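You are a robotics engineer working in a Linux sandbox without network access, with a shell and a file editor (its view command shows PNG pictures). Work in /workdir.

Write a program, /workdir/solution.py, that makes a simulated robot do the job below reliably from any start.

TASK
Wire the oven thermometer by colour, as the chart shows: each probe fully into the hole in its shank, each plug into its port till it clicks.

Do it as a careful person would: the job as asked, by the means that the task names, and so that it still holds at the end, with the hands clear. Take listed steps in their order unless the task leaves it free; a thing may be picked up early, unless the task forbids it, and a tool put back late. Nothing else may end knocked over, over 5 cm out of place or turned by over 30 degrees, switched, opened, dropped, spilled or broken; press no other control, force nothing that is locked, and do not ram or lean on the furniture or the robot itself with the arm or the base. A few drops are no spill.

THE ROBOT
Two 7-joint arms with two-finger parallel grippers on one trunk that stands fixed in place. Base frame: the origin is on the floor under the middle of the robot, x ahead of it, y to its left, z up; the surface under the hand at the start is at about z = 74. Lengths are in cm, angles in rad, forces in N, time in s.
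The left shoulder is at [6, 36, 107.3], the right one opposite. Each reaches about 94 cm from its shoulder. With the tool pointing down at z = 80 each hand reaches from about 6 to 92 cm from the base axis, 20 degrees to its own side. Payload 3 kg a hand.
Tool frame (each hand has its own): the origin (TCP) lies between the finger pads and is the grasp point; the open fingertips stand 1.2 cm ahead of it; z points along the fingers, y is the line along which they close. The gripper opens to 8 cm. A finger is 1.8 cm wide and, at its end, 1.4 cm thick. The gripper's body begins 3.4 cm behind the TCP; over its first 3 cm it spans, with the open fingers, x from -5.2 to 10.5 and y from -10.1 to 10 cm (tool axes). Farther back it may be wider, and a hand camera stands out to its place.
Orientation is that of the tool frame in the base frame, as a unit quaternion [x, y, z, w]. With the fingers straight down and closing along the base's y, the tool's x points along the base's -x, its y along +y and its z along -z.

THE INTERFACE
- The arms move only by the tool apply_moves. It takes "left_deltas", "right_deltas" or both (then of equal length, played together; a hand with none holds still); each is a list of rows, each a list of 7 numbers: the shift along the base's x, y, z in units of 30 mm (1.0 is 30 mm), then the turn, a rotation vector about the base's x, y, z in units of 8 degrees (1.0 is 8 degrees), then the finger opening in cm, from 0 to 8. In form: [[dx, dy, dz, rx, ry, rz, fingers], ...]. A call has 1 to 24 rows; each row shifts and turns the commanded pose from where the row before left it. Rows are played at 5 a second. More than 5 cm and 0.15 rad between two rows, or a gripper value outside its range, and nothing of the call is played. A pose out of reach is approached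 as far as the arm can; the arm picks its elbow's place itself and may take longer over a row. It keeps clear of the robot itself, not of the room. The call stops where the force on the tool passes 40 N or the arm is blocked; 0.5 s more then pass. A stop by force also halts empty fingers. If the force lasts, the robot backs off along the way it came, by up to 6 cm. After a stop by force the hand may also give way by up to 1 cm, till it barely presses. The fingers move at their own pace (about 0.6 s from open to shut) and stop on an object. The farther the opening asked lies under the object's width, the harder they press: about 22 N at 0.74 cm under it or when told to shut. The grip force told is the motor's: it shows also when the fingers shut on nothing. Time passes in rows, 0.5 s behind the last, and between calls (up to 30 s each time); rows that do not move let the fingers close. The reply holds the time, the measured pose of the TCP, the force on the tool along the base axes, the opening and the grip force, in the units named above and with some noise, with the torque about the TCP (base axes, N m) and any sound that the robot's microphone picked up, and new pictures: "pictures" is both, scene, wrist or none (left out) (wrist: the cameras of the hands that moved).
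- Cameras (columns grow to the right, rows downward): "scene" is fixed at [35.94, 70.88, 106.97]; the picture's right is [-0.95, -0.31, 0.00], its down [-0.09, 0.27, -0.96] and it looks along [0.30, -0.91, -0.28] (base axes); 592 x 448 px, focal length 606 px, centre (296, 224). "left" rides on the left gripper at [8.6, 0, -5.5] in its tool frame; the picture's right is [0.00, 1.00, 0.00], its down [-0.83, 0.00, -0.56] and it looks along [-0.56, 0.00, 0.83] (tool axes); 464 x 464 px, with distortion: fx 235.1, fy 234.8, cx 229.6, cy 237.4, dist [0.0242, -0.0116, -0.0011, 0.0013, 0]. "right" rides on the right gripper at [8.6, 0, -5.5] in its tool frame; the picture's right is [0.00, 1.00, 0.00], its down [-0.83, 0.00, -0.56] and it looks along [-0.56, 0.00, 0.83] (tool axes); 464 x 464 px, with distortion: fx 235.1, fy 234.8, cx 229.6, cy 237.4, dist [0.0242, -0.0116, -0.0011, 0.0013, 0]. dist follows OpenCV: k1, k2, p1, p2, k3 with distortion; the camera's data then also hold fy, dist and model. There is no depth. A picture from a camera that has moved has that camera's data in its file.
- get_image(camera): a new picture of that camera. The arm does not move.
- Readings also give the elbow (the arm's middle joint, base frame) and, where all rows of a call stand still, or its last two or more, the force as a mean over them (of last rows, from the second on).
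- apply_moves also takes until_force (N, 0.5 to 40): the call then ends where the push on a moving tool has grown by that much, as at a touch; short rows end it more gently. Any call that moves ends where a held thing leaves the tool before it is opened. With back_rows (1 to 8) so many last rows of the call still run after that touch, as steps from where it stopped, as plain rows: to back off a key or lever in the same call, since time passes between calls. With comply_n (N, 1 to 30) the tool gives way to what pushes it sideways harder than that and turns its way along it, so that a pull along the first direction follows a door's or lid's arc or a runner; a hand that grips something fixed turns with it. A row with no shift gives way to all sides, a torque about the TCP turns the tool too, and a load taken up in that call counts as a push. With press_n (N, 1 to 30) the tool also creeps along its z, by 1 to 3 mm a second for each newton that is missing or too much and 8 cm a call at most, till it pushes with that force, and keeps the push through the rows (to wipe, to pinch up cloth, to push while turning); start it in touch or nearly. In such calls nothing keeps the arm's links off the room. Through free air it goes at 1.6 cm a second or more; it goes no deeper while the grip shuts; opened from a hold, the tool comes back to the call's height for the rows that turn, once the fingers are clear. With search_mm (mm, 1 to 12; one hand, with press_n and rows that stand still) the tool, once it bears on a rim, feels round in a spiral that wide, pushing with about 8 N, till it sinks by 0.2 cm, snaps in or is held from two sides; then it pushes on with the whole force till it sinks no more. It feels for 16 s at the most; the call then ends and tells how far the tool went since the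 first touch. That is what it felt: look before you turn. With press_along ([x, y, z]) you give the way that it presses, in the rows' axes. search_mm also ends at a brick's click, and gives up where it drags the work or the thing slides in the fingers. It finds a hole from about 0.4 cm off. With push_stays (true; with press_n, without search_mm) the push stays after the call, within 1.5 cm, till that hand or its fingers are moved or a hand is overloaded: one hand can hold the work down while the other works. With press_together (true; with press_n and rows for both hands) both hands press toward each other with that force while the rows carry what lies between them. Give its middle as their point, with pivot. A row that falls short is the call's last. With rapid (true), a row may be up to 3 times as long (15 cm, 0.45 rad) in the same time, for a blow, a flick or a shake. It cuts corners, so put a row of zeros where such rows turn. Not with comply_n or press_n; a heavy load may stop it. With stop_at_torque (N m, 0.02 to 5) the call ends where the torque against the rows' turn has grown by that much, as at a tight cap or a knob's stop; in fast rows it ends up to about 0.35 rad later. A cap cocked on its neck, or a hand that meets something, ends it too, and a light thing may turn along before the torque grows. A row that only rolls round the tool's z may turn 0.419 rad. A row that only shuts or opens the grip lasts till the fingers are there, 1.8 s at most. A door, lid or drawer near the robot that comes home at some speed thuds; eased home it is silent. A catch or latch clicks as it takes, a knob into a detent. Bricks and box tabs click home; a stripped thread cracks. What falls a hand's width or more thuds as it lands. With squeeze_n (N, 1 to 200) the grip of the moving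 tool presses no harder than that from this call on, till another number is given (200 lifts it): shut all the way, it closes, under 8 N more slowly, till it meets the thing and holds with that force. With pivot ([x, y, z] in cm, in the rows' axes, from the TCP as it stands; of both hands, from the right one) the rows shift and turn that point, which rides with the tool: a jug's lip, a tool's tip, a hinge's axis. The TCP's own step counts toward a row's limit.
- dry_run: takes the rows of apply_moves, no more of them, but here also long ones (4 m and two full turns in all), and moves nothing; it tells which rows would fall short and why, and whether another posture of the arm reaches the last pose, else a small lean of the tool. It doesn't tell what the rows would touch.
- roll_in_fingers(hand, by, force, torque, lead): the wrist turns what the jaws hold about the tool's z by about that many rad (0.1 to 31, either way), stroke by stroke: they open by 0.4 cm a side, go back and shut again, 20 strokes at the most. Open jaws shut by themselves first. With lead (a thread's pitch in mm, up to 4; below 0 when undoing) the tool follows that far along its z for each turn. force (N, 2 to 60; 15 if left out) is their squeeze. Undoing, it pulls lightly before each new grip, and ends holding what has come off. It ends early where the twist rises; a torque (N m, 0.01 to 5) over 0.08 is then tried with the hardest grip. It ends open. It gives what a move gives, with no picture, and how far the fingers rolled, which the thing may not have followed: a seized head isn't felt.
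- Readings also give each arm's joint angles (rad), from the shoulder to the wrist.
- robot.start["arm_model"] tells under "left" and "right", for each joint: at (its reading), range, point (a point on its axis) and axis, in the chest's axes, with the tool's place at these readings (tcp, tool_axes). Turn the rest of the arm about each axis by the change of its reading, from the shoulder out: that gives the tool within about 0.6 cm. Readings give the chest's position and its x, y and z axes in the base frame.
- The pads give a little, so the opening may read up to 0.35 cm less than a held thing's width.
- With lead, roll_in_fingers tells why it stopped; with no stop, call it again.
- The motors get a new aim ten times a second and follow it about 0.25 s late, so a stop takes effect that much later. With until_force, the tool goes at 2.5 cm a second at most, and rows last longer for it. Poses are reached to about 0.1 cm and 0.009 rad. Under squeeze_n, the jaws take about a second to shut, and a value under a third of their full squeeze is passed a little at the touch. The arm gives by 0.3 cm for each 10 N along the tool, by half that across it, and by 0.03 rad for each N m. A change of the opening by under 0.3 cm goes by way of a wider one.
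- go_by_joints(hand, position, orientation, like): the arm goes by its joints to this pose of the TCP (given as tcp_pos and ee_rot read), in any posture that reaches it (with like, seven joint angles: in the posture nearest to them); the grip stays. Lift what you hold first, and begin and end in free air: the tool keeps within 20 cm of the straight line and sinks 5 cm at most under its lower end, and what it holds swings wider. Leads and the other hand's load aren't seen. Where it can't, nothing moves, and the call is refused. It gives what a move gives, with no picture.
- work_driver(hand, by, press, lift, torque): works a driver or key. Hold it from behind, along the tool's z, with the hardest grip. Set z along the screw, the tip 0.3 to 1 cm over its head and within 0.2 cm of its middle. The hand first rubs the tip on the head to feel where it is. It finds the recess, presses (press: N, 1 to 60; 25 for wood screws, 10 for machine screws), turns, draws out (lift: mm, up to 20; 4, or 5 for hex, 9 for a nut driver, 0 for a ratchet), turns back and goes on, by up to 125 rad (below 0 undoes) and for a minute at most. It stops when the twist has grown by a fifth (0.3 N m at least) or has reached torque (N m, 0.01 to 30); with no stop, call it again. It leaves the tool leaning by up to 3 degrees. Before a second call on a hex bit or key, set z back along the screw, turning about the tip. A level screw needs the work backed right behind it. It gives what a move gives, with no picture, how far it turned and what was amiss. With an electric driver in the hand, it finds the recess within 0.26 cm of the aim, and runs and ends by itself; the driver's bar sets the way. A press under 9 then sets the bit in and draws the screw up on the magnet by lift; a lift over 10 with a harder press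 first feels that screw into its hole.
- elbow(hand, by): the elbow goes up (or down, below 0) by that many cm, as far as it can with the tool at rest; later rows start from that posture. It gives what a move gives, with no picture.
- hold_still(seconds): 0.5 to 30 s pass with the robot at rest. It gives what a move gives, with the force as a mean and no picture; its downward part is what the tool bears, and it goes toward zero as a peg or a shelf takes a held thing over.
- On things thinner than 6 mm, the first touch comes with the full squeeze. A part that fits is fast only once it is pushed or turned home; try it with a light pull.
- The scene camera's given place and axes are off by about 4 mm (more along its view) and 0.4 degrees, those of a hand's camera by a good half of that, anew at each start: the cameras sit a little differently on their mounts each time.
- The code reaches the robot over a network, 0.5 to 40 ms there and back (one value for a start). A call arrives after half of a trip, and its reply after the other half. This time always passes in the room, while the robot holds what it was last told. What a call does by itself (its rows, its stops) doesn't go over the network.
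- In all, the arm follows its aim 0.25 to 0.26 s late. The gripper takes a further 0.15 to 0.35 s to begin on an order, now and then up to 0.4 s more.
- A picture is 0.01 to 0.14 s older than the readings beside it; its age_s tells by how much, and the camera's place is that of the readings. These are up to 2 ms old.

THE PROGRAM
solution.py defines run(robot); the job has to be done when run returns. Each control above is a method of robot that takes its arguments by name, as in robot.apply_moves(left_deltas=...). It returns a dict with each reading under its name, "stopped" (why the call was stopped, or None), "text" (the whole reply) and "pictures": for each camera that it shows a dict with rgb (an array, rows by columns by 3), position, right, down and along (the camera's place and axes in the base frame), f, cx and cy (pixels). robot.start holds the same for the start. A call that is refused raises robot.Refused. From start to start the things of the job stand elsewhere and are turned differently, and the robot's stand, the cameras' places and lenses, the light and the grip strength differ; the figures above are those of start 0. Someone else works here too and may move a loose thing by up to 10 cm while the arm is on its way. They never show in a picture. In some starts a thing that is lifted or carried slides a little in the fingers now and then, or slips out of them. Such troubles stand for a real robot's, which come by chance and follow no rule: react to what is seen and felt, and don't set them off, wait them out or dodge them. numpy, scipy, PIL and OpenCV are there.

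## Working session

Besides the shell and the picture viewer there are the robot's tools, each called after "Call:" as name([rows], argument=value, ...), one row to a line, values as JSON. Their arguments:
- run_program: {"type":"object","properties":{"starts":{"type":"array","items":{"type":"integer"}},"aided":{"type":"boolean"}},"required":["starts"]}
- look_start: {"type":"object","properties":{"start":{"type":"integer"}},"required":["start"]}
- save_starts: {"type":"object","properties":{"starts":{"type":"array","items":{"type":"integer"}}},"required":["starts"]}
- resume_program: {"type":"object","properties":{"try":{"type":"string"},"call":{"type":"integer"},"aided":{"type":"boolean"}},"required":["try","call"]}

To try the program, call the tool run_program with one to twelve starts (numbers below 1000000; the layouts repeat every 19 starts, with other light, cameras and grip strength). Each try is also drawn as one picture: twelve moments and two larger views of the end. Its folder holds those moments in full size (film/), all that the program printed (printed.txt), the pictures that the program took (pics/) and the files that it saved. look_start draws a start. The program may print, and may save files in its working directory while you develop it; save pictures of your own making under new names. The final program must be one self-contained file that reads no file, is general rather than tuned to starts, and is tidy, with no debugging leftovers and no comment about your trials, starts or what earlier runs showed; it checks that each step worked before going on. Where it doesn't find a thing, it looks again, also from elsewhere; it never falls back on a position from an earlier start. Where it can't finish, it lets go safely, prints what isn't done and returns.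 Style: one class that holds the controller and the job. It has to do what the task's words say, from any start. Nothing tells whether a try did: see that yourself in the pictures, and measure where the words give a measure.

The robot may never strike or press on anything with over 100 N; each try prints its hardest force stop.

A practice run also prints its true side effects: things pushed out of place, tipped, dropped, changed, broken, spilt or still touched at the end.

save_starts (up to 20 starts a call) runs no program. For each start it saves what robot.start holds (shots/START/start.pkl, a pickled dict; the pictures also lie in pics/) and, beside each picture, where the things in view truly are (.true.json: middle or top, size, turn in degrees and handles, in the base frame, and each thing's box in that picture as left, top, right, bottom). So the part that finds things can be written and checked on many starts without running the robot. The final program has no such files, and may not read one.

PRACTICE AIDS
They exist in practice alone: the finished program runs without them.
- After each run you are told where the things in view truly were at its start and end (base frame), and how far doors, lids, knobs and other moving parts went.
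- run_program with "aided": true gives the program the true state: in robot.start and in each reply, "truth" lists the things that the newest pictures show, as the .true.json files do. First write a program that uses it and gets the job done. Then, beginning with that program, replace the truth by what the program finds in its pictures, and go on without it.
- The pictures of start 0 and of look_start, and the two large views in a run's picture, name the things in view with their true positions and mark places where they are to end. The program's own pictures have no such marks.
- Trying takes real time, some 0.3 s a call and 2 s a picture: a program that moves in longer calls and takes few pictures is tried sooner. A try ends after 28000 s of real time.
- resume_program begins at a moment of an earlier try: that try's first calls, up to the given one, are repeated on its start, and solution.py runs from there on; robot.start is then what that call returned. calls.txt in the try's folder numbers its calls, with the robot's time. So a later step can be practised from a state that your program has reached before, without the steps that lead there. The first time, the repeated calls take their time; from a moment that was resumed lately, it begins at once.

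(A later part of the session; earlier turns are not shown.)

```bash
cd /workdir && cat src/a_head.py && sed -n 1,420p src/d_job.py
```

```text
"""Wires an oven thermometer by colour: the four probes into their shanks, then the four plugs into their ports.

Probes and plugs ("pegs") lie flat. A hand takes one leaning back by 45 degrees and sets it in leaning forward by
45 degrees, after the other hand's camera has seen from the side how it sits in the fingers. A peg that cannot be
taken so where it lies is first pinched from above and laid down in a free place.
Lengths are in cm, angles in degrees, forces in N.
"""
import itertools
from types import SimpleNamespace

import cv2
import numpy as np
from scipy.ndimage import maximum_filter1d
from scipy.optimize import least_squares, linear_sum_assignment
from scipy.spatial.distance import cdist
from scipy.spatial.transform import Rotation

HANDS = ("left", "right")
SIDE = {"left": 1, "right": -1}
COLOURS = ("red", "yellow", "green", "blue")
KINDS = ("probe", "plug")
UP = np.array([0.0, 0.0, 1.0])

# A peg is placed by its shoulder (where the metal meets the grip) and by the way that its tip points.
METAL = {"probe": 3.6, "plug": 1.4}
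GRIP = {"probe": 4.0, "plug": 2.6}
RELIEF = 1.0
RADIUS, METAL_RADIUS = 0.62, 0.16
CORD = 42.0

PORT_HEIGHT, PORT_PITCH, PORT_RADIUS = 3.2, 3.1, 1.17
HOLE_HEIGHT, HOLE_PITCH, HOLE_RADIUS, RING_RADIUS = 5.9, 6.8, 0.28, 0.43
TIE_HEIGHT, TIE_DISTANCE = 4.3, 6.9
HOLE_MATCH = 0.55

# The hand camera's place and its axes (right, down, along) in the tool frame.
CAMERA_PLACE = np.array([8.6, 0.0, -5.5])
CAMERA_AXES = np.array([[0.0, -0.8274, -0.5616], [1.0, 0.0, 0.0], [0.0, -0.5616, 0.8274]])


# ---------------------------------------------------------------------------------------------------- geometry

def unit(v):
    v = np.asarray(v, float)
    return v / np.maximum(np.linalg.norm(v, axis=-1, keepdims=True), 1e-9)


def distance(a, b):
    return float(np.linalg.norm(np.asarray(a, float) - b))


def heading(yaw):
    yaw = np.radians(yaw)
    return np.stack([np.cos(yaw), np.sin(yaw), np.zeros_like(yaw)], -1)


def yaw_of(v):
    return float(np.degrees(np.arctan2(v[1], v[0])))


def wrapped(angle):
    return (angle + 180) % 360 - 180


def trust(change, error):
    """The share of a measured change to believe, given the measurement's usual error."""
    return change ** 2 / (change ** 2 + error ** 2)


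def tool_axes(yaw, tilt):
    """The tool's axes when the fingers lean by `tilt` from straight down toward the heading `yaw`."""
    ahead, sin, cos = heading(yaw), np.sin(np.radians(tilt)), np.cos(np.radians(tilt))
    x, z = -ahead * cos - UP * sin, ahead * sin - UP * cos
    return np.column_stack([x, np.cross(z, x), z])


def level_grid(middle, reach, step):
    """Points of the level square around `middle`; rows run along y and columns along x."""
    count = int(round(reach / step))
    x, y = np.meshgrid(np.arange(-count, count + 1) * step, np.arange(-count, count + 1) * step)
    return np.asarray(middle, float) + np.stack([x, y, np.zeros_like(x)], -1)


# ----------------------------------------------------------------------------------------------------- the hand

def box_points(xs, ys, zs):
    return np.array(list(itertools.product(xs, ys, zs)), float)


def finger_points(opening):
    parts = [box_points((-wide, 0, wide), side * (opening / 2 + np.array([0, thick / 2, thick])), [z])
             for side in (-1, 1) for wide, thick, z in ((0.9, 1.45, 1.2), (0.9, 1.5, -0.4), (1.1, 2.1, -1.9))]
    return np.vstack(parts)


BODY_POINTS = np.vstack([
    box_points((-1.9, 0, 1.9), np.linspace(-10.1, 10.1, 25), [-3.4]),
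    box_points((-2.7, 2.7), np.linspace(-10.1, 10.1, 25), [-5.0]),
    box_points((-3.2, 3.2), np.linspace(-10.1, 10.1, 21), (-7.0, -9.0)),
    box_points((-5.2, -4), (-1.5, 0, 1.5), (-4.5, -6.3, -8.1)),
    *(box_points([x], (-2.1, -0.7, 0.7, 2.1), [z]) for x, z in ((9.6, -4.9), (11, -6.9), (7.6, -6.2), (5.5, -7))),
    *(heading(np.arange(0, 360, 20.0)) * 6 - UP * z for z in (12, 15, 18, 21, 24, 27))])


def hand_points(pose, opening, carried=()):
    return pose[0] + np.vstack([finger_points(opening), BODY_POINTS, *carried]) @ tool_axes(pose[1], pose[2]).T


def other_hand(hand):
    return HANDS[1 - HANDS.index(hand)]


def wrist_turns_to(hand, yaw):
    return -185 < yaw * SIDE[hand] < 90


def between(start, end, share):
    """A pose is the TCP's place, its yaw and its tilt."""
    return tuple(a + share * (b - a) for a, b in zip(start, end))


def at_height(pose, height):
    return np.array([*pose[0][:2], height]), pose[1], pose[2]


def in_tool(peg, tcp, axes):
    return changed(peg, shoulder=(peg.shoulder - tcp) @ axes, way=peg.way @ axes)


def box_distance(points, middle, back, half):
    """Signed distance to a level box whose first axis lies along `back`."""
    local = np.abs((points - middle) @ np.column_stack([back, np.cross(UP, back), UP])) - half
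    return np.linalg.norm(np.maximum(local, 0), axis=-1) + np.minimum(local.max(-1), 0)


def segment_distance(points, start, end):
    span = end - start
    share = np.clip((points - start) @ span / (span @ span + 1e-9), 0, 1)
    return np.linalg.norm(points - start - share[..., None] * span, axis=-1)


# ------------------------------------------------------------------------------------------------------- the job

class Wiring:
    LEAN = 45
    OPEN = 2.5
    TAKE_BEHIND = {"probe": 3.0, "plug": 1.9}
    HOVER = 4.0
    SLACK = 2.5
    BARE = {"probe": 1.7, "plug": 1.2}
    MAP_STEP = 0.25

    def __init__(self, robot):
        self.robot = robot
        self.reading = robot.start
        self.opening = {hand: 8.0 for hand in HANDS}
        self.yaw = {hand: 0.0 for hand in HANDS}
        self.mount = {hand: np.zeros(6) for hand in HANDS}
        self.table = 74.0
        self.ports = self.holes = None
        self.seated = {}
        self.lying = {}
        self.taken = None
        self.failed_pinches = []
        self.snapped = False
        self.map_grid = self.clutter = self.cords = self.clutter_gap = self.cord_gap = None

    # ------------------------------------------------------------------------------------------------ moving

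    def tcp(self, hand):
        return np.array(self.reading[hand + "_tcp_pos"], float)

    def axes(self, hand):
        return Rotation.from_quat(self.reading[hand + "_ee_rot"]).as_matrix()

    def pose(self, hand):
        """The TCP's place, its yaw (counted on past half a turn) and its tilt."""
        axes = self.axes(hand)
        yaw = self.yaw[hand] + wrapped(yaw_of(axes[:, 1]) - 90 - self.yaw[hand])
        return self.tcp(hand), yaw, float(np.degrees(np.arctan2(axes[:, 2] @ heading(yaw), -axes[2, 2])))

    def rows(self, hand, poses, step, turn):
        """Rows that lead from where the hand is through these poses."""
        last, place, axes = self.pose(hand), self.tcp(hand), self.axes(hand)
        rows = []
        for pose in poses:
            angle = np.hypot(pose[1] - last[1], pose[2] - last[2])
            count = int(np.ceil(max(distance(pose[0], last[0]) / step, angle / turn, 1)))
            for share in np.arange(1, count + 1) / count:
                next_place, yaw, tilt = between(last, pose, share)
                next_axes = tool_axes(yaw, tilt)
                turn_by = Rotation.from_matrix(next_axes @ axes.T).as_rotvec(degrees=True)
                rows.append([float(v) for v in (*(next_place - place) / 3, *turn_by / 8, self.opening[hand])])
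                place, axes = next_place, next_axes
            last = pose
        return rows

    def send(self, hand, rows, **options):
        self.reading = self.robot.apply_moves(**{hand + "_deltas": rows}, **options)
        self.yaw[hand] = self.pose(hand)[1]
        self.snapped = self.snapped or any("heard" in line and "snap" in line for line in self.reading["text"].split("\n"))
        return self.reading

    def rest(self, hand, count=1, **options):
        return self.send(hand, [[0.0] * 6 + [float(self.opening[hand])]] * count, **options)

    def move(self, hand, *poses, step=2.6, turn=7.0, **options):
        """Goes through the poses; tells whether the hand arrived."""
        rows = self.rows(hand, poses, step, turn)
        for first in range(0, len(rows), 22):
            if self.send(hand, rows[first:first + 22], **options)["stopped"]:
                "until_force" in options or dev("stopped", hand, poses[-1], self.tcp(hand), self.reading["stopped"][:160])  # DEV
                return False
        place, yaw, tilt = self.pose(hand)
        if not (distance(place, poses[-1][0]) < 0.6 and np.hypot(yaw - poses[-1][1], tilt - poses[-1][2]) < 4):  # DEV
            dev("short", hand, poses[-1], self.pose(hand), self.reading[hand + "_joint angles"])  # DEV
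        return distance(place, poses[-1][0]) < 0.6 and np.hypot(yaw - poses[-1][1], tilt - poses[-1][2]) < 4

    def shift(self, hand, by, **options):
        place, yaw, tilt = self.pose(hand)
        return self.move(hand, (place + by, yaw, tilt), **options)

    def grip(self, hand, opening, **options):
        self.opening[hand] = opening
        return self.rest(hand, 2, **options)[hand + "_grip_width"]

    def holds(self, hand):
        return self.opening[hand] == 0 and self.reading[hand + "_grip_width"] > 0.12

    def force(self, hand):
        return np.array(self.reading[hand + "_contact_force"], float)

    def high(self, pose):
        """The pose raised to the height at which the hand and what it holds pass over everything."""
        return at_height(pose, max(pose[0][2], self.table + 17.5))

    def way_to(self, hand, pose):
        return [self.high(self.pose(hand)), self.high(pose), pose]

    def travel(self, hand, pose, **options):
        self.park(other_hand(hand))
        return self.move(hand, *self.way_to(hand, pose), **options)

    def reaches(self, hand, poses):
        for step in (10, 20, 40):
            rows = self.rows(hand, poses, step, 3 * step)
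            if len(rows) <= 24:
                break
        try:
            text = self.robot.dry_run(**{hand + "_deltas": rows})["text"]
        except self.robot.Refused:
            return False
        if "every row is in reach" not in text:  # DEV
            dev("unreached", hand, poses[-1], text[:230])  # DEV
        return "every row is in reach" in text

    def within_arm(self, hand, pose):
        """A quick test of whether the arm is long enough for the pose."""
        shoulder = np.array(self.robot.start["chest position"]) + [6, 36 * SIDE[hand], 0]
        axes = tool_axes(pose[1], pose[2])
        wrist = pose[0] - 20.7 * axes[:, 2]
        back = shoulder - wrist
        level = back - axes[:, 2] * (back @ axes[:, 2])
        return 27 < np.linalg.norm(back - 8.8 * unit(level)) < 70

    def park(self, hand):
        """Takes the hand out of the other's way, with the arm in the posture it had at the start."""
        middle = self.row()[0] if self.ports else np.array([58.0, 0, 0])
        place = np.array([52, middle[1] + 33 * SIDE[hand], self.table + 27])
        if distance(self.tcp(hand), place) < 2:
            return
        self.move(hand, *self.way_to(hand, (place, 0, 0)))
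        home = self.robot.start[hand + "_joint angles"]
        if np.abs(np.subtract(self.reading[hand + "_joint angles"], home)).max() > 1.3:
            dev("posture", hand, self.reading[hand + "_joint angles"])  # DEV
            try:
                self.reading = self.robot.go_by_joints(hand=hand, position=[float(v) for v in place],
                                                       orientation=[0.0, 1.0, 0.0, 0.0], like=list(home))
                self.yaw[hand] = 0.0
            except self.robot.Refused:
                pass

    # ----------------------------------------------------------------------------------------------- looking

    def look(self, hand):
        reply = self.rest(hand, pictures="wrist")
        dev_view(self, hand, reply)  # DEV
        return make_view(reply["pictures"][hand], self.tcp(hand), self.axes(hand), reply[hand + "_grip_width"],
                         self.mount[hand])

    def view_pose(self, hand, target, yaw, tilt, away):
        """The pose that has the target a little above the picture's middle, leaning otherwise if out of reach."""
        poses = []
        for lean in tilt + np.array(sorted(range(-20, 46, 3), key=lambda ease: abs(ease - 1))) - 1:
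            axes = tool_axes(yaw, lean)
            sight = axes @ CAMERA_AXES @ unit([0, -0.12, 1])
            poses.append((target - sight * away - axes @ CAMERA_PLACE, yaw, lean))
        fit = (pose for pose in poses if self.within_arm(hand, pose) and self.within_arm(hand, self.high(pose))
               and pose[0][2] > min(poses[0][0][2] - 1, self.table + 13))
        return next(fit, None)

    def look_at(self, hand, target, yaw, tilt, away):
        poses = (self.view_pose(hand, target, turned, tilt, away) for turned in (yaw, yaw / 2, 0, -30 * SIDE[hand]))
        pose = next((pose for pose in poses if pose), None)
        if pose:
            self.travel(hand, pose)
        return self.look(hand)

    def row(self):
        """The middle of the row of ports, and the level direction from the thermometer's display toward it."""
        middle, yaw, _ = row_pose(by_colour(self.ports))
        return middle, heading(yaw - 90)

    def tin(self):
        """The middle of the row of holes, and the level direction from the holes toward the bones."""
        middle, yaw, _ = row_pose(by_colour(self.holes))
        return middle, heading(yaw - 90)

    def socket(self, colour, kind):
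        return (self.holes if kind == "probe" else self.ports)[colour]

    def find_thermometer(self):
        for hand in HANDS:
            view = make_view(self.robot.start["pictures"][hand], self.tcp(hand), self.axes(hand), 8, self.mount[hand])
            self.ports = self.ports or find_ports(view, self.table)
        for hand in HANDS:
            for x, y in ((60, 8), (48, 16), (66, 22)):
                if not self.ports:
                    view = self.look_at(hand, np.array([x, y * SIDE[hand], self.table]), 0, -15, 32)
                    self.ports = find_ports(view, self.table)
        return bool(self.ports)

    def calibrate(self):
        """Looks at ports and holes from several sides with both hands, to place them and the cameras exactly."""
        views = {hand: [] for hand in HANDS}
        holes = None
        for hand in HANDS:
            for yaw, tilt, away in ((0, -12, 21), (-70, -34, 22), (-100, 0, 20), (-40, 15, 19), (30, 10, 21),
                                    (55, -35, 22)):
                middle, back = self.row()
                view = self.look_at(hand, middle + back * (2 if tilt < -20 else 5), yaw * SIDE[hand], tilt, away)
                views[hand].append(view)
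                if holes is None:
                    self.ports = find_ports(view, self.table) or self.ports
                    holes = find_holes(view, self.table, self.ports)
        fit = holes is not None and fit_mounts(views, self.ports, name_holes(sum(views.values(), []), holes))
        if fit:
            self.mount, self.ports, self.holes = fit
            self.table = self.row()[0][2] - PORT_HEIGHT
            dev_calibrated(self)  # DEV
        return bool(fit)

    def update_sockets(self, view):
        """Places the ports and the free holes anew from a view from above; gives those that it could place."""
        ports = find_ports(view, self.table) or self.ports
        places, clear = (np.array(part) for part in zip(*(fit_disc(view, colour, ports[colour]) for colour in COLOURS)))
        seen = set()
        if (clear > 0.5).sum() >= 2:
            ranks = row_pose(by_colour(ports))[2]
            weight = (clear ** 4 * (clear > 0.5))[:, None]
            middle, way = np.linalg.lstsq(np.column_stack([np.ones(4), ranks - 1.5]) * weight, places * weight, None)[0]
            self.ports = dict(zip(COLOURS, row_places(middle, yaw_of(way), ranks)))
            seen = {(colour, "plug") for colour in COLOURS}
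        for colour in COLOURS:
            if (colour, "probe") not in self.seated:
                place, quality = fit_hole(view, self.holes[colour], 1.8)
                if quality <= HOLE_MATCH:
                    place, quality = fit_hole(view, find_moved_hole(view, colour, self.holes, self.tin()[1]), 0.5)
                if quality > HOLE_MATCH:
                    self.holes[colour] = place
                    seen.add((colour, "probe"))
        return seen

    def check_sockets(self, hand, wanted):
        """Looks from above till these sockets are placed anew; tells whether they are."""
        wanted = set(wanted)
        for yaw, away in ((0, 22), (-35, 24), (30, 30)):
            if wanted:
                middle, back = self.row()
                wanted -= self.update_sockets(self.look_at(hand, middle + back * 4, yaw * SIDE[hand], -14, away))
        return not wanted

    def update_map(self, view):
        """Notes where the view shows something other than the bare table: bulky clutter, and cords or pegs."""
        if self.map_grid is None:
            self.map_grid = level_grid([*self.row()[0][:2], self.table + 0.3], 60, self.MAP_STEP)
            self.clutter = np.zeros(self.map_grid.shape[:2], bool)
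            self.cords = np.zeros((*self.clutter.shape, len(COLOURS)), bool)
        grid = self.map_grid
        seen = (sample(view, view.seen, grid) > 0.99) & (unit(view.eye - grid)[..., 2] > 0.55)
        warmth = cv2.GaussianBlur(sample(view, view.warmth, grid), (0, 0), 1.5)
        tints = np.stack([sample(view, view.tint[colour], grid) for colour in COLOURS], -1)
        tint = tints.max(-1)
        foreign = seen & ((warmth < 0.25 * np.median(warmth[seen])) | (tint > 0.5))
        bulky = cv2.morphologyEx(foreign.astype(np.uint8), cv2.MORPH_OPEN, np.ones((10, 10), np.uint8)) > 0
        thin = cv2.morphologyEx(tint, cv2.MORPH_TOPHAT, np.ones((9, 9), np.uint8)) > 0.14
        self.clutter[seen], self.cords[seen] = bulky[seen], (thin[..., None] & (tints == tint[..., None]))[seen]
        self.clutter &= self.known_distance(grid + UP) > 5.5
        self.clutter_gap, self.cord_gap = (cv2.distanceTransform((~mask).astype(np.uint8), cv2.DIST_L2, 5) * self.MAP_STEP
                                           for mask in (self.clutter, self.cords.any(-1)))

    def on_map(self, layer, points):
        cells = np.clip(np.round((points - self.map_grid[0, 0]) / self.MAP_STEP).astype(int), 0, len(layer) - 1)
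        return layer[cells[..., 1], cells[..., 0]]

    def look_alikes(self, colour):
        """Places of things in this colour that are no lying pegs."""
        places = [self.ports[colour], self.holes[colour] + self.tin()[1] * TIE_DISTANCE + UP * (TIE_HEIGHT - HOLE_HEIGHT)]
        return places + [self.socket(colour, kind) + UP * height for kind in KINDS if (colour, kind) in self.seated
                         for height in (1, GRIP[kind] - 0.5)]

    def note_pegs(self, view, middle, mistaken):
        """Notes the loose pegs that the view shows."""
        for key, peg in list(self.lying.items()):
            if sample(view, view.seen, peg.shoulder + np.outer([1, -5], peg.way)).min() > 0.5:
                del self.lying[key]
        hole_middle, back = self.tin()
        for colour in COLOURS:
            if all((colour, kind) in self.seated for kind in KINDS):
                continue
            for peg in find_pegs(view, colour, self.table + RADIUS, middle, 32):
                place, key = grip_middle(peg), (colour, peg.kind)
                if (key in self.seated or (place - hole_middle) @ back > 14
                        or any(segment_distance(other, view.eye, place) < 1.5 for other in self.look_alikes(colour))
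                        or any(distance(other[:2], place[:2]) < 2 for other in mistaken)
                        or sample(view, view.seen, peg.shoulder + np.outer([0.5, -GRIP[peg.kind] - 0.5], peg.way)).min() < 0.5):
                    continue
                peg.rating -= 0.25 * (self.on_map(self.clutter_gap, place) < 1) + 0.2 * (self.known_distance(place) < 0.5)
                if peg.rating > (self.lying[key].rating if key in self.lying else 0.42):
                    self.lying[key] = peg

    def search(self, hand, colour, kind, mistaken):
        """Looks over the table for the peg, first on the hand's own side, then farther afield."""
        for x, y in ((1, 20), (-10, 14), (12, 17), (3, 0), (0, 34), (0, -18)):
            middle = np.array([self.row()[0][0] + x, self.tin()[0][1] + y * SIDE[hand], self.table])
            looker = hand if y >= 0 else other_hand(hand)
            self.opening[looker] = 8.0
            view = self.look_at(looker, middle, 0, -22, 29)
            self.update_map(view)
            self.lying.pop((colour, kind), None)
            self.note_pegs(view, middle, mistaken)
            dev_map(self, view)  # DEV
            if (colour, kind) in self.lying:
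                return self.lying[colour, kind]
        return None

    def sight(self, hand, colour, kind, expected):
        """Finds the peg, first where it is expected, and places it exactly. Gives it and a view of it, or Nones."""
        mistaken = []
        for _ in range(5):
            expected = expected or self.search(hand, colour, kind, mistaken)
            if expected is None:
                break
            peg, view = self.inspect(self.nearest_hand(hand, expected), expected)
            if peg:
                self.lying[colour, kind] = peg
                self.update_map(view)
                return peg, view
            dev("mistaken", colour, kind, expected.shoulder, expected.rating)  # DEV
            mistaken.append(grip_middle(expected))
            expected = None
        return None, None

    def nearest_hand(self, hand, peg):
        return hand if (peg.shoulder[1] - self.row()[0][1]) * SIDE[hand] > -8 else other_hand(hand)

    def inspect(self, hand, peg):
        """Places the peg exactly from near by. Gives it, or None where it isn't there, and a view of it."""
        if self.known_distance(peg.shoulder + np.outer(np.linspace(1, -GRIP[peg.kind] - 1, 5), peg.way)).min() > 0.9:
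            if self.can_take(hand, peg, 0.5):
                self.opening[hand] = self.OPEN
                place, yaw, tilt = self.take_pose(peg)
                self.travel(hand, (place + UP * 4, yaw, tilt))
                view = self.look(hand)
            else:
                view = self.look_at(hand, grip_middle(peg), 0, -22, 20)
            for seen in find_pegs(view, peg.colour, self.table + RADIUS, grip_middle(peg), 12):
                if seen.kind == peg.kind and seen.rating > 0.72:
                    return seen, view
        return self.inspect_in_depth(hand, peg)

    def inspect_in_depth(self, hand, peg):
        """Places a peg that may lie on something from two views, one on either side of it."""
        middle, still = grip_middle(peg), np.zeros(3)
        self.opening[hand] = 8.0
        views = [self.look_at(hand, middle + unit(np.cross(UP, peg.way)) * aside, 0, -25, 23) for aside in (-5, 5)]
        found = []
        for height in self.table + RADIUS + np.array([0, 0.8, 1.6, 2.4, 3.2, 4.2, 5.2, 6.2]):
            for guess in find_pegs(views[0], peg.colour, height, middle, 7)[:2]:
                free = [(axis, still) for axis in np.eye(3)] + [(still, UP * 0.5), (still, np.cross(UP, guess.way) * 0.6)]
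                found += [refine_peg(views, changed(guess, kind=kind), free, 0.45) for kind in KINDS]
        best = max((one for one in found if one.kind == peg.kind), key=lambda one: one.rating, default=None)
        dev("depth", best and (best.rating, best.shoulder, best.way, dev_error(best)))  # DEV
        if best is None or best.rating < 0.5 or any(
                one.rating > best.rating + 0.05 and axis_distance(best, grip_middle(one)) < 0.8 for one in found):
            return None, views[0]
        flat = self.refit_flat(views, best)
        return (flat if flat.rating > best.rating - 0.06 else best), views[0]

    def refit_flat(self, views, peg):
        """Places the peg anew, taken to lie flat on the table near where it was."""
        flat = changed(peg, way=unit(peg.way * [1, 1, 0]), shoulder=np.array([*peg.shoulder[:2], self.table + RADIUS]))
```

```bash
cd /workdir && sed -n 420,780p src/d_job.py
```

```text
        flat = changed(peg, way=unit(peg.way * [1, 1, 0]), shoulder=np.array([*peg.shoulder[:2], self.table + RADIUS]))
        still = np.zeros(3)
        return refine_peg(views, flat, [((1, 0, 0), still), ((0, 1, 0), still), (still, UP * 0.5)], 0.25)

    @staticmethod
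    def intruders(view, peg, spots, start, end):
        """For spots along the peg's axis: how plainly cords and other pegs show on a patch as wide as a finger, between
        these two distances to the peg's left. The values of each patch are in rising order."""
        side = unit(np.cross(UP, peg.way))
        along = np.asarray(spots, float)[:, None, None] + np.linspace(-1.05, 1.05, 15)[:, None]
        across = np.linspace(start, end, 23)
        points = peg.shoulder + along[..., None] * peg.way + across[:, None] * side
        bulk = np.select([along > 0.5, along > -GRIP[peg.kind] - 0.6], [METAL_RADIUS, RADIUS + 0.3], 0.55)
        own = (np.abs(across) < bulk) | (along < -GRIP[peg.kind] - RELIEF)
        seen = sample(view, cv2.erode(view.seen, np.ones((7, 7), np.uint8)), points) > 0.5
        shown = [sample(view, thin_tint(view, colour, peg.shoulder), points) * (seen & ~(own & (colour == peg.colour)))
                 for colour in COLOURS]
        return np.sort(np.max(shown, 0).reshape(len(along), -1))

    def crowding(self, view, peg, spots, opening):
        """For each spot: how plainly something else shows between pads that are this far apart."""
        return self.intruders(view, peg, spots, -opening / 2, opening / 2)[:, -6]

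    def underfoot(self, view, peg, spots, opening):
        """For each spot: how plainly something wider than a cord shows where a finger would come down."""
        return np.max([self.intruders(view, peg, spots, side * opening / 2, side * (opening / 2 + 1.45))[:, -100]
                       for side in (-1, 1)], 0)

    # ---------------------------------------------------------------------------------------------- planning

    def known_distance(self, points):
        """Distance to the thermometer, the tin's rim, the shanks, the standing pegs and the chart behind the tin."""
        middle, back = self.row()
        gaps = [box_distance(points, middle - back * 1.7 - UP * 1.6, back, [3.75, 6.75, 1.6])]
        middle, back = self.tin()
        height = points[..., 2] - self.table
        outline = box_distance(points * [1, 1, 0], middle * [1, 1, 0] + back * 2.8, back, [8.6, 14.3, 50])
        gaps.append(np.hypot(outline, np.maximum(height - 2.6, 0)) - 0.3)
        for hole in self.holes.values():
            core = hole - UP * 2.75
            gaps += [segment_distance(points, core - back * 0.9, core + back * 2.5) - 2.75,
                     segment_distance(points, core, core + back * 9) - 1.4]
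        for colour, kind in self.seated:
            foot = self.socket(colour, kind)
            gaps.append(segment_distance(points, foot, foot + UP * (GRIP[kind] + RELIEF)) - RADIUS)
        gaps.append(np.maximum(13.5 + 0.15 * height - (points - middle) @ back,
                               np.abs((points - middle) @ np.cross(UP, back)) - 23))
        return np.min(gaps, 0)

    def clearance(self, pose, opening, peg, clutter=True, carried=()):
        """The least gap between the hand, with the points that it carries, and all on the table but this peg."""
        points = hand_points(pose, opening, carried)
        gap = self.known_distance(points).min()
        if clutter:
            over = np.maximum(points[:, 2] - self.table - 3.3, 0)
            gap = min(gap, np.hypot(self.on_map(self.clutter_gap, points), over).min())
        for key, other in self.lying.items():
            if key != (peg.colour, peg.kind):
                gap = min(gap, axis_distance(other, points).min() - RADIUS + 0.3)
        return gap

    def room_between(self, start, end, held):
        """The least gap on the straight way between two poses, with a peg in the fingers."""
        carried = held.shoulder + np.outer(np.linspace(-GRIP[held.kind] - RELIEF, METAL[held.kind], 8), held.way)
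        return min(self.clearance(between(start, end, share), 2 * RADIUS, held, carried=carried)
                   for share in np.linspace(0, 1, 12))

    def take_pose(self, peg):
        """The leaning pose in which the flat peg is taken to be set in."""
        place = peg.shoulder - peg.way * self.TAKE_BEHIND[peg.kind]
        return np.array([*place[:2], self.table + 1.57]), yaw_of(-peg.way), -self.LEAN

    def can_take(self, hand, peg, room):
        pose = self.take_pose(peg)
        return (-100 < pose[1] * SIDE[hand] < 60 and self.within_arm(hand, self.high(pose)) and self.within_arm(hand, pose)
                and self.clearance(pose, self.OPEN, peg) > room)

    def strain(self, plug, tail):
        """How much a move of the plug's tail to this place risks pulling at a shank that its cord has caught on."""
        hole, back, now = self.holes[plug.colour], self.tin()[1], tail_of(plug)
        risks = []
        for other in self.holes.values():
            if distance(other, hole) < 1.5 * HOLE_PITCH and distance(other, now) < distance(hole, now) + 0.1:
                for catch in (other, other + back * 9 - UP * 3):
                    free = CORD - 3 - distance(catch, hole + UP * 5)
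                    before, after = distance(catch, now), distance(catch, tail)
                    risks.append(0.25 * max(0, after - before) + 1.5 * max(0, after - max(before, free)))
        return max(risks)

    def tug(self, peg, place):
        """By how much this move would pull at the standing probes near by, if one's cord were caught with the peg."""
        return max([0] + [distance(hole, place.shoulder) - distance(hole, peg.shoulder)
                          for colour, hole in self.holes.items()
                          if (colour, "probe") in self.seated and distance(hole, self.holes[peg.colour]) < 1.5 * HOLE_PITCH])

    def leashed(self, peg, place):
        """Where to end a move to this place, so that a cord caught with the peg still has slack."""
        rest = 1 - self.SLACK / max(self.tug(peg, place), self.SLACK)
        way = heading(yaw_of(place.way) + rest * wrapped(yaw_of(peg.way) - yaw_of(place.way)))
        return changed(place, shoulder=place.shoulder + rest * (peg.shoulder - place.shoulder) * [1, 1, 0], way=way)

    def in_the_way(self, peg, start, end):
        """How nearly the peg's cord, running from start to end, would lie over the other loose pegs."""
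        return sum(max(0, 1 - segment_distance(grip_middle(other), start, end) / 3)
                   for key, other in self.lying.items() if key != (peg.colour, peg.kind))

    def dragging(self, peg, place):
        """How much of the other cords the peg and its own would sweep sideways. A pull at a standing probe can roll
        its shank, so the cords of those count most."""
        anchor = tail_of(peg) - peg.way * 10
        lines = (np.vstack([np.linspace(tip_of(one), tail_of(one), 8), np.linspace(tail_of(one), anchor, 9)[1:]])
                 for one in (peg, place))
        swept = np.linspace(*lines, 25)
        areas = np.abs(np.cross(*np.gradient(swept, axis=(0, 1)))[..., 2])
        weights = [(colour != peg.colour) * (0.8 if (colour, "probe") in self.seated else 0.25) for colour in COLOURS]
        return float((areas * (self.on_map(self.cords, swept) @ weights)).sum())

    def moving_cost(self, hand, peg, place):
        """Favours a short move that leaves the cord straight behind the peg, on the hand's own side."""
        old, new = tail_of(peg), tail_of(place)
        anchor = old - peg.way * 10
        aside = (place.shoulder - self.row()[0])[1] * SIDE[hand]
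        cost = 0.2 * distance(new, old) + 0.3 * max(0, 10 - distance(new, anchor)) + 3 * self.in_the_way(peg, old, new)
        cost += (wrapped(yaw_of(place.way) - yaw_of(new - anchor)) / 35) ** 2 + 0.3 * max(0, 38 - place.shoulder[0])
        cost += self.dragging(peg, place) + 0.3 * max(0, 10 - aside)
        return cost + (self.strain(peg, new) if peg.kind == "plug" and (peg.colour, "probe") in self.seated else 0)

    def free_places(self, hand, peg, penalties=(), sprung=0.0):
        """For each heading, the best place where the peg lies clear and well for the hand, also if its cord turns it
        a little, or by as much as it has `sprung` before. The penalties are functions of the place."""
        middle = self.row()[0]
        bed = box_points(np.arange(-GRIP[peg.kind] - RELIEF - 1, METAL[peg.kind] + 0.5, 0.8), (-1.2, 0, 1.2), [0])
        places = []
        for yaw in np.array([-75, -55, -35, -15, 5, 25]) * SIDE[hand]:
            way = -heading(yaw)
            spread = bed @ np.array([way, np.cross(UP, way), UP])
            options = []
            for x, y in itertools.product(np.arange(-21, 8, 1.5), np.arange(-8, 36, 1.5)):
                shoulder = np.array([middle[0] + x, middle[1] + y * SIDE[hand], self.table + RADIUS])
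                gap = min(self.on_map(layer, shoulder + spread).min() for layer in (self.cord_gap, self.clutter_gap))
                if gap > 0.2:
                    place = changed(peg, shoulder=shoulder, way=way)
                    cost = self.moving_cost(hand, peg, place) + 3 * max(0, 1 - gap)
                    options.append((cost + sum(penalty(place) for penalty in penalties), place))
            places += itertools.islice(
                ((cost, place) for cost, place in sorted(options, key=lambda option: option[0])
                 if self.known_distance(place.shoulder + spread).min() > 1
                 and self.within_arm(self.nearest_hand(hand, peg), (place.shoulder, 0, 0))
                 and all(self.can_take(hand, changed(place, way=-heading(yaw + turn)), room)
                         for turn, room in ((0, 1.2), (-12, 0.4), (12, 0.4), (sprung, 0.4)))), 1)
        return sorted(places, key=lambda option: option[0])

    # ---------------------------------------------------------------------------------------------- handling

    def lower(self, hand, pose, force=4.0):
        """Goes the last way down to the pose, gently; gives how far above it the hand ended."""
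        place, yaw, tilt = pose
        if self.tcp(hand)[2] > place[2] + 1.6:
            self.move(hand, (place + UP * 1.2, yaw, tilt), step=0.5, until_force=force + 2)
        if self.tcp(hand)[2] < place[2] + 1.6:
            self.move(hand, pose, step=0.2, until_force=force)
        return self.tcp(hand)[2] - place[2]

    def back_away(self, hand):
        """Opens the fingers a little and rises."""
        if self.opening[hand] < self.OPEN:
            self.grip(hand, self.OPEN)
        self.shift(hand, UP * 4, step=1.3)

    def pinches(self, hand, peg, view):
        """Ways to pinch the peg from above, by its grip or its metal, the best first. Fingers that close a little askew
        turn the peg; a cord that lies close beside it is caught with it."""
        parts = (np.arange(0.1 - GRIP[peg.kind], 0, 0.3), 2.2), (np.arange(1.1, METAL[peg.kind] + 0.1, 0.3), 1.5)
        spots, openings, crowding, underfoot = np.hstack([
            [spots, np.full(len(spots), opening), self.crowding(view, peg, spots, opening),
             self.underfoot(view, peg, spots, opening)] for spots, opening in parts])
        dev("crowding", crowding.round(1), underfoot.round(1))  # DEV
        best = {}
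        for (spot, opening, caught, blocked), turn, skew, tilt in itertools.product(
                zip(spots, openings, crowding > 0.4, underfoot > 0.35), range(-360, 361, 180), (0, 15, -15), (0, 20, -20)):
            place, way = peg.shoulder + peg.way * spot, Rotation.from_rotvec(UP * skew, degrees=True).apply(peg.way)
            cost = 4 * caught + 5 * blocked + 2 * np.max(crowding * np.exp(-np.abs(spots - spot) / 1.5))
            cost += 5 * sum(distance(place, failed) < 0.9 for failed in self.failed_pinches)
            cost += 0.15 * abs(spot + GRIP[peg.kind] / 2) + 0.6 * (spot > 0) + abs(skew) / 8
            tips = max(place[2] - (0.26 if caught else 0.36) - abs(tilt) / 120, self.table + 0.1)
            reach = 1.2 * np.cos(np.radians(tilt)) + 0.9 * abs(np.sin(np.radians(tilt)))
            pose = np.array([*place[:2], tips + reach]), yaw_of(-peg.way) + turn + skew, tilt
            if wrist_turns_to(hand, pose[1]) and self.within_arm(hand, pose):
                gap = self.clearance(pose, opening, peg, clutter=False)
                cost += abs(pose[1]) / 120 + abs(tilt) / 30 + 6 * max(0, 0.7 - gap)
                if (turn, tilt) not in best or cost < best[turn, tilt].cost:
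                    best[turn, tilt] = SimpleNamespace(cost=cost, spot=spot, opening=float(opening), pose=pose, caught=caught,
                                                       place=place, peg=changed(peg, shoulder=place - way * spot, way=way))
        return sorted(best.values(), key=lambda pinch: pinch.cost)

    def plan_move(self, hand, mover, peg, view, shunned, least, sprung):
        """The best pinch that the mover reaches, with the pose in which it lays the peg down and the peg's new place."""
        pinches = self.pinches(mover, peg, view)
        penalties = [lambda place: 3 * max(0, least - distance(place.shoulder, shunned))]
        snagged = any(axis_distance(peg, failed) < 1 for failed in self.failed_pinches)
        if snagged or pinches and pinches[0].caught:
            penalties.append(lambda place: 0.7 * self.tug(peg, place))
        plans = []
        for pinch, (cost, place), more in itertools.product(pinches, self.free_places(hand, peg, penalties, sprung),
                                                            (0, -360, 360)):
            place = self.leashed(pinch.peg, place) if snagged or pinch.caught else place
            turn = wrapped(yaw_of(place.way) - yaw_of(pinch.peg.way)) + more
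            above = pinch.pose[0][2] - pinch.place[2] + 0.06
            down = place.shoulder + place.way * pinch.spot + UP * above, pinch.pose[1] + turn, pinch.pose[2]
            if abs(turn) < 240 and wrist_turns_to(mover, down[1]):
                cost += 6 * max(0, 0.7 - self.clearance(down, pinch.opening, peg, clutter=False))
                plans.append((pinch.cost + cost + (abs(down[1]) + abs(turn)) / 120, pinch, down, place))
        for _, pinch, down, place in sorted(plans, key=lambda plan: plan[0])[:12]:
            if self.reaches(mover, [*self.way_to(mover, pinch.pose), at_height(down, down[0][2] + 4), down]):
                return pinch, down, place
        dev("no plan", len(plans))  # DEV
        return None

    def relocate(self, hand, peg, view, shunned, least, sprung=0.0):
        """Pinches the peg from above and lays it down ready for this hand, if possible at least this far from the
        shunned point. Gives the new place, or None."""
        mover = self.nearest_hand(hand, peg)
        plan = self.plan_move(hand, mover, peg, view, shunned, least, sprung)
        if plan is None:
            return None
        pinch, down, place = plan
        pose, self.opening[mover] = pinch.pose, pinch.opening
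        laid = (self.travel(mover, at_height(pose, pose[0][2] + 4)) and self.lower(mover, pose) < 0.3
                and self.grip(mover, 0.0, comply_n=12) > 0.12)
        dev("relocate", pinch.spot, pose, down, laid, self.reading[mover + "_grip_width"])  # DEV
        pinch.caught and dev("CAUGHT")  # DEV
        if laid:
            held = in_tool(pinch.peg, pose[0], tool_axes(pose[1], pose[2]))
            for lift, room in ((1.8, 0.5), (4, 1.2), (7, 1.5), (11, 2), (16, 0)):
                over = [at_height(end, pose[0][2] + lift) for end in (pose, down)]
                if self.room_between(*over, held) > room:
                    break
            dev("lift", lift)  # DEV
            self.taken = peg
            self.move(mover, *over, at_height(down, min(over[1][0][2], down[0][2] + 3)), step=1.2)
            laid = self.holds(mover) and self.lower(mover, down, 3.0) < 1
        if not laid:
            self.failed_pinches.append(pinch.place)
        self.back_away(mover)
        return place if laid else None

    def take(self, hand, peg):
        """Takes the flat peg with the leaning hand; gives how it lies in the tool frame, or None."""
        pose = self.take_pose(peg)
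        self.opening[hand] = self.OPEN
        above = at_height(pose, pose[0][2] + 4)
        there = distance(self.tcp(hand), above[0]) < 1.5 or self.travel(hand, above)
        if there and self.lower(hand, pose) < 0.22 and 1.0 < self.grip(hand, 0.0) < 1.4:
            peg = self.refit_flat([self.look(hand)], peg)
            held = in_tool(peg, self.tcp(hand), self.axes(hand))
            shoulder, way = held.shoulder, held.way
            dev("took", self.reading[hand + "_grip_width"], peg.rating, shoulder, way, dev_error(peg))  # DEV
            if peg.rating > 0.5 and abs(shoulder[1]) < 0.25 and abs(way[1]) < 0.08:
                return changed(peg, shoulder=shoulder * [1, 0, 1], way=unit(way * [1, 0, 1]))
        dev("take failed", self.tcp(hand) - pose[0], self.reading[hand + "_grip_width"])  # DEV
        self.back_away(hand)
        return None

    def fetch(self, hand, colour, kind):
        """Finds the peg, frees it if need be and takes it; gives how it lies in the tool frame, or None."""
        laid, failed = None, False
        for _ in range(7):
            peg, view = self.sight(hand, colour, kind, laid)
            if peg is None:
                break
            spots = np.linspace(-GRIP[kind] - 1, 0.45 - self.TAKE_BEHIND[kind], 4)
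            crowded = self.crowding(view, peg, spots, 2.8).max() > 0.4
            flat = abs(peg.way[2]) < 1e-3 and abs(peg.shoulder[2] - self.table - RADIUS) < 1e-3
            handy = flat and self.nearest_hand(hand, peg) == hand and self.can_take(hand, peg, 0.4)
            dev("found", colour, kind, 0, peg.rating, peg.shoulder, yaw_of(-peg.way), dev_error(peg), "crowding", self.crowding(view, peg, spots, 2.8), "flat", flat, "handy", handy)  # DEV
            if handy and not crowded and not failed and self.reaches(hand, [self.take_pose(peg)]):
                held = self.take(hand, peg)
                if held:
                    return held
                laid, failed = None, True
            else:
                sprung = np.clip(1.3 * wrapped(yaw_of(peg.way) - yaw_of(laid.way)), -60, 60) if laid else 0.0
                laid, failed = self.relocate(hand, peg, view, peg.shoulder, 8 if crowded else 3, sprung), False
        return None

    def uncover(self, hand, colour, kind):
        """Draws leads away by a loose end where their cords lie or arch around this socket, so that its peg neither
        pinches nor pins them. A red cord is not told from the meat."""
        socket = self.socket(colour, kind)
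        ends = [(owner, other, next(end for end in KINDS if (other, end) not in self.seated))
                for owner, colours in self.shares() for other in colours
                if other != colour and (other, "plug") not in self.seated and (other, kind) != ("red", "probe")]
        for _ in range(3 if ends else 0):
            self.opening[hand] = 8.0
            view = self.look_at(hand, socket, 0, -20, 22)
            over = [end for end in ends if cord_over(view, end[1], socket, self.BARE[kind])]
            dev("uncover", colour, over)  # DEV
            peg, view = self.sight(*over[0], None) if over else (None, None)
            if peg is None:
                break
            if kind == "probe":
                self.relocate(over[0][0], peg, view, socket, distance(socket, peg.shoulder) + 8)
            else:
                self.relocate(over[0][0], peg, view, peg.shoulder, 12)

    def spread(self, hand, colour):
        """Moves a plug away that lies so near its probe's hole that the slack of the cord would come down on it."""
        hole, plug = self.holes[colour], self.lying.get((colour, "plug"))
        if plug and distance(plug.shoulder, hole) < 17:
            plug, view = self.sight(hand, colour, "plug", plug)
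            dev("spread", colour)  # DEV
            if plug:
                self.relocate(hand, plug, view, hole, 23)

    # -------------------------------------------------------------------------------------------- setting in

    def over_socket(self, held, yaw, height):
        """The pose that holds the peg upright with its tip this high over its socket."""
        tilt = float(np.clip(np.degrees(np.arctan2(held.way[0], held.way[2])), self.LEAN - 12, self.LEAN + 5))
        return self.socket(held.colour, held.kind) + UP * height - tool_axes(yaw, tilt) @ tip_of(held), yaw, tilt

    def tip_offset(self, hand, held):
        """Where the held peg's tip is, seen from its socket."""
        return self.tcp(hand) + self.axes(hand) @ tip_of(held) - self.socket(held.colour, held.kind)

    def is_outer_probe(self, peg):
        return peg.kind == "probe" and any(peg.colour == colours[1] for _, colours in self.shares())

    def way_in(self, hand, held):
        """The heading with which the peg is best set in; the course on which it comes (None: that heading), and
        lengths for this last stretch.

        A cord arches the way the fingers point and trails along the course, or toward its plug. So a probe comes down
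        a long lane that slants in from the hand's own side, with the fingers pointing farther outward: its cord passes
        beside the hole. An inner probe comes from nearer the front, so that the outer one keeps its cord from the
        bones; where the other inner one stands, there is no room to turn the fingers outward."""
        side, ahead = SIDE[hand], yaw_of(self.tin()[1])
        if held.kind == "plug":
            return -62 * side, None, [5]
        if self.is_outer_probe(held):
            plug = self.lying.get((held.colour, "plug"))
            bearing = abs(yaw_of(plug.shoulder - self.holes[held.colour])) if plug else 135
            return ahead + np.clip(bearing - 122, -5, 22) * side, ahead - 55 * side, [13, 9, 5]
        cramped = (dict(self.shares())[other_hand(hand)][0], "probe") in self.seated
        return ahead + (-5 if cramped else 22) * side, ahead - 22 * side, [19, 15, 11, 5]

    def approach(self, hand, held, best, course=None, lanes=(0,)):
        """Takes the lowest clear way to over the socket, with a roomy heading near the best one. Gives that heading,
        or None if the peg didn't get there."""
        options = []
        for yaw in best + np.arange(-54, 60, 6):
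            seat = self.over_socket(held, yaw, -METAL[held.kind])
            body = seat[0] + BODY_POINTS @ tool_axes(*seat[1:]).T
            options.append((abs(yaw - best) / 40 - 2 * min(self.known_distance(body).min(), 1.0), yaw, seat))
        options.sort(key=lambda option: option[0])
        for (_, yaw, seat), lane in itertools.product(options[:10], lanes):
            hover = self.over_socket(held, yaw, self.HOVER)
            gate = hover[0] - heading(yaw if course is None else course) * lane, *hover[1:]
            for height in np.linspace(hover[0][2] + 0.5, max(hover[0][2] + 0.5, self.table + 17.5), 4):
                path = [at_height(self.pose(hand), height), at_height(gate, height)]
                if self.room_between(*path, held) > 2:
```

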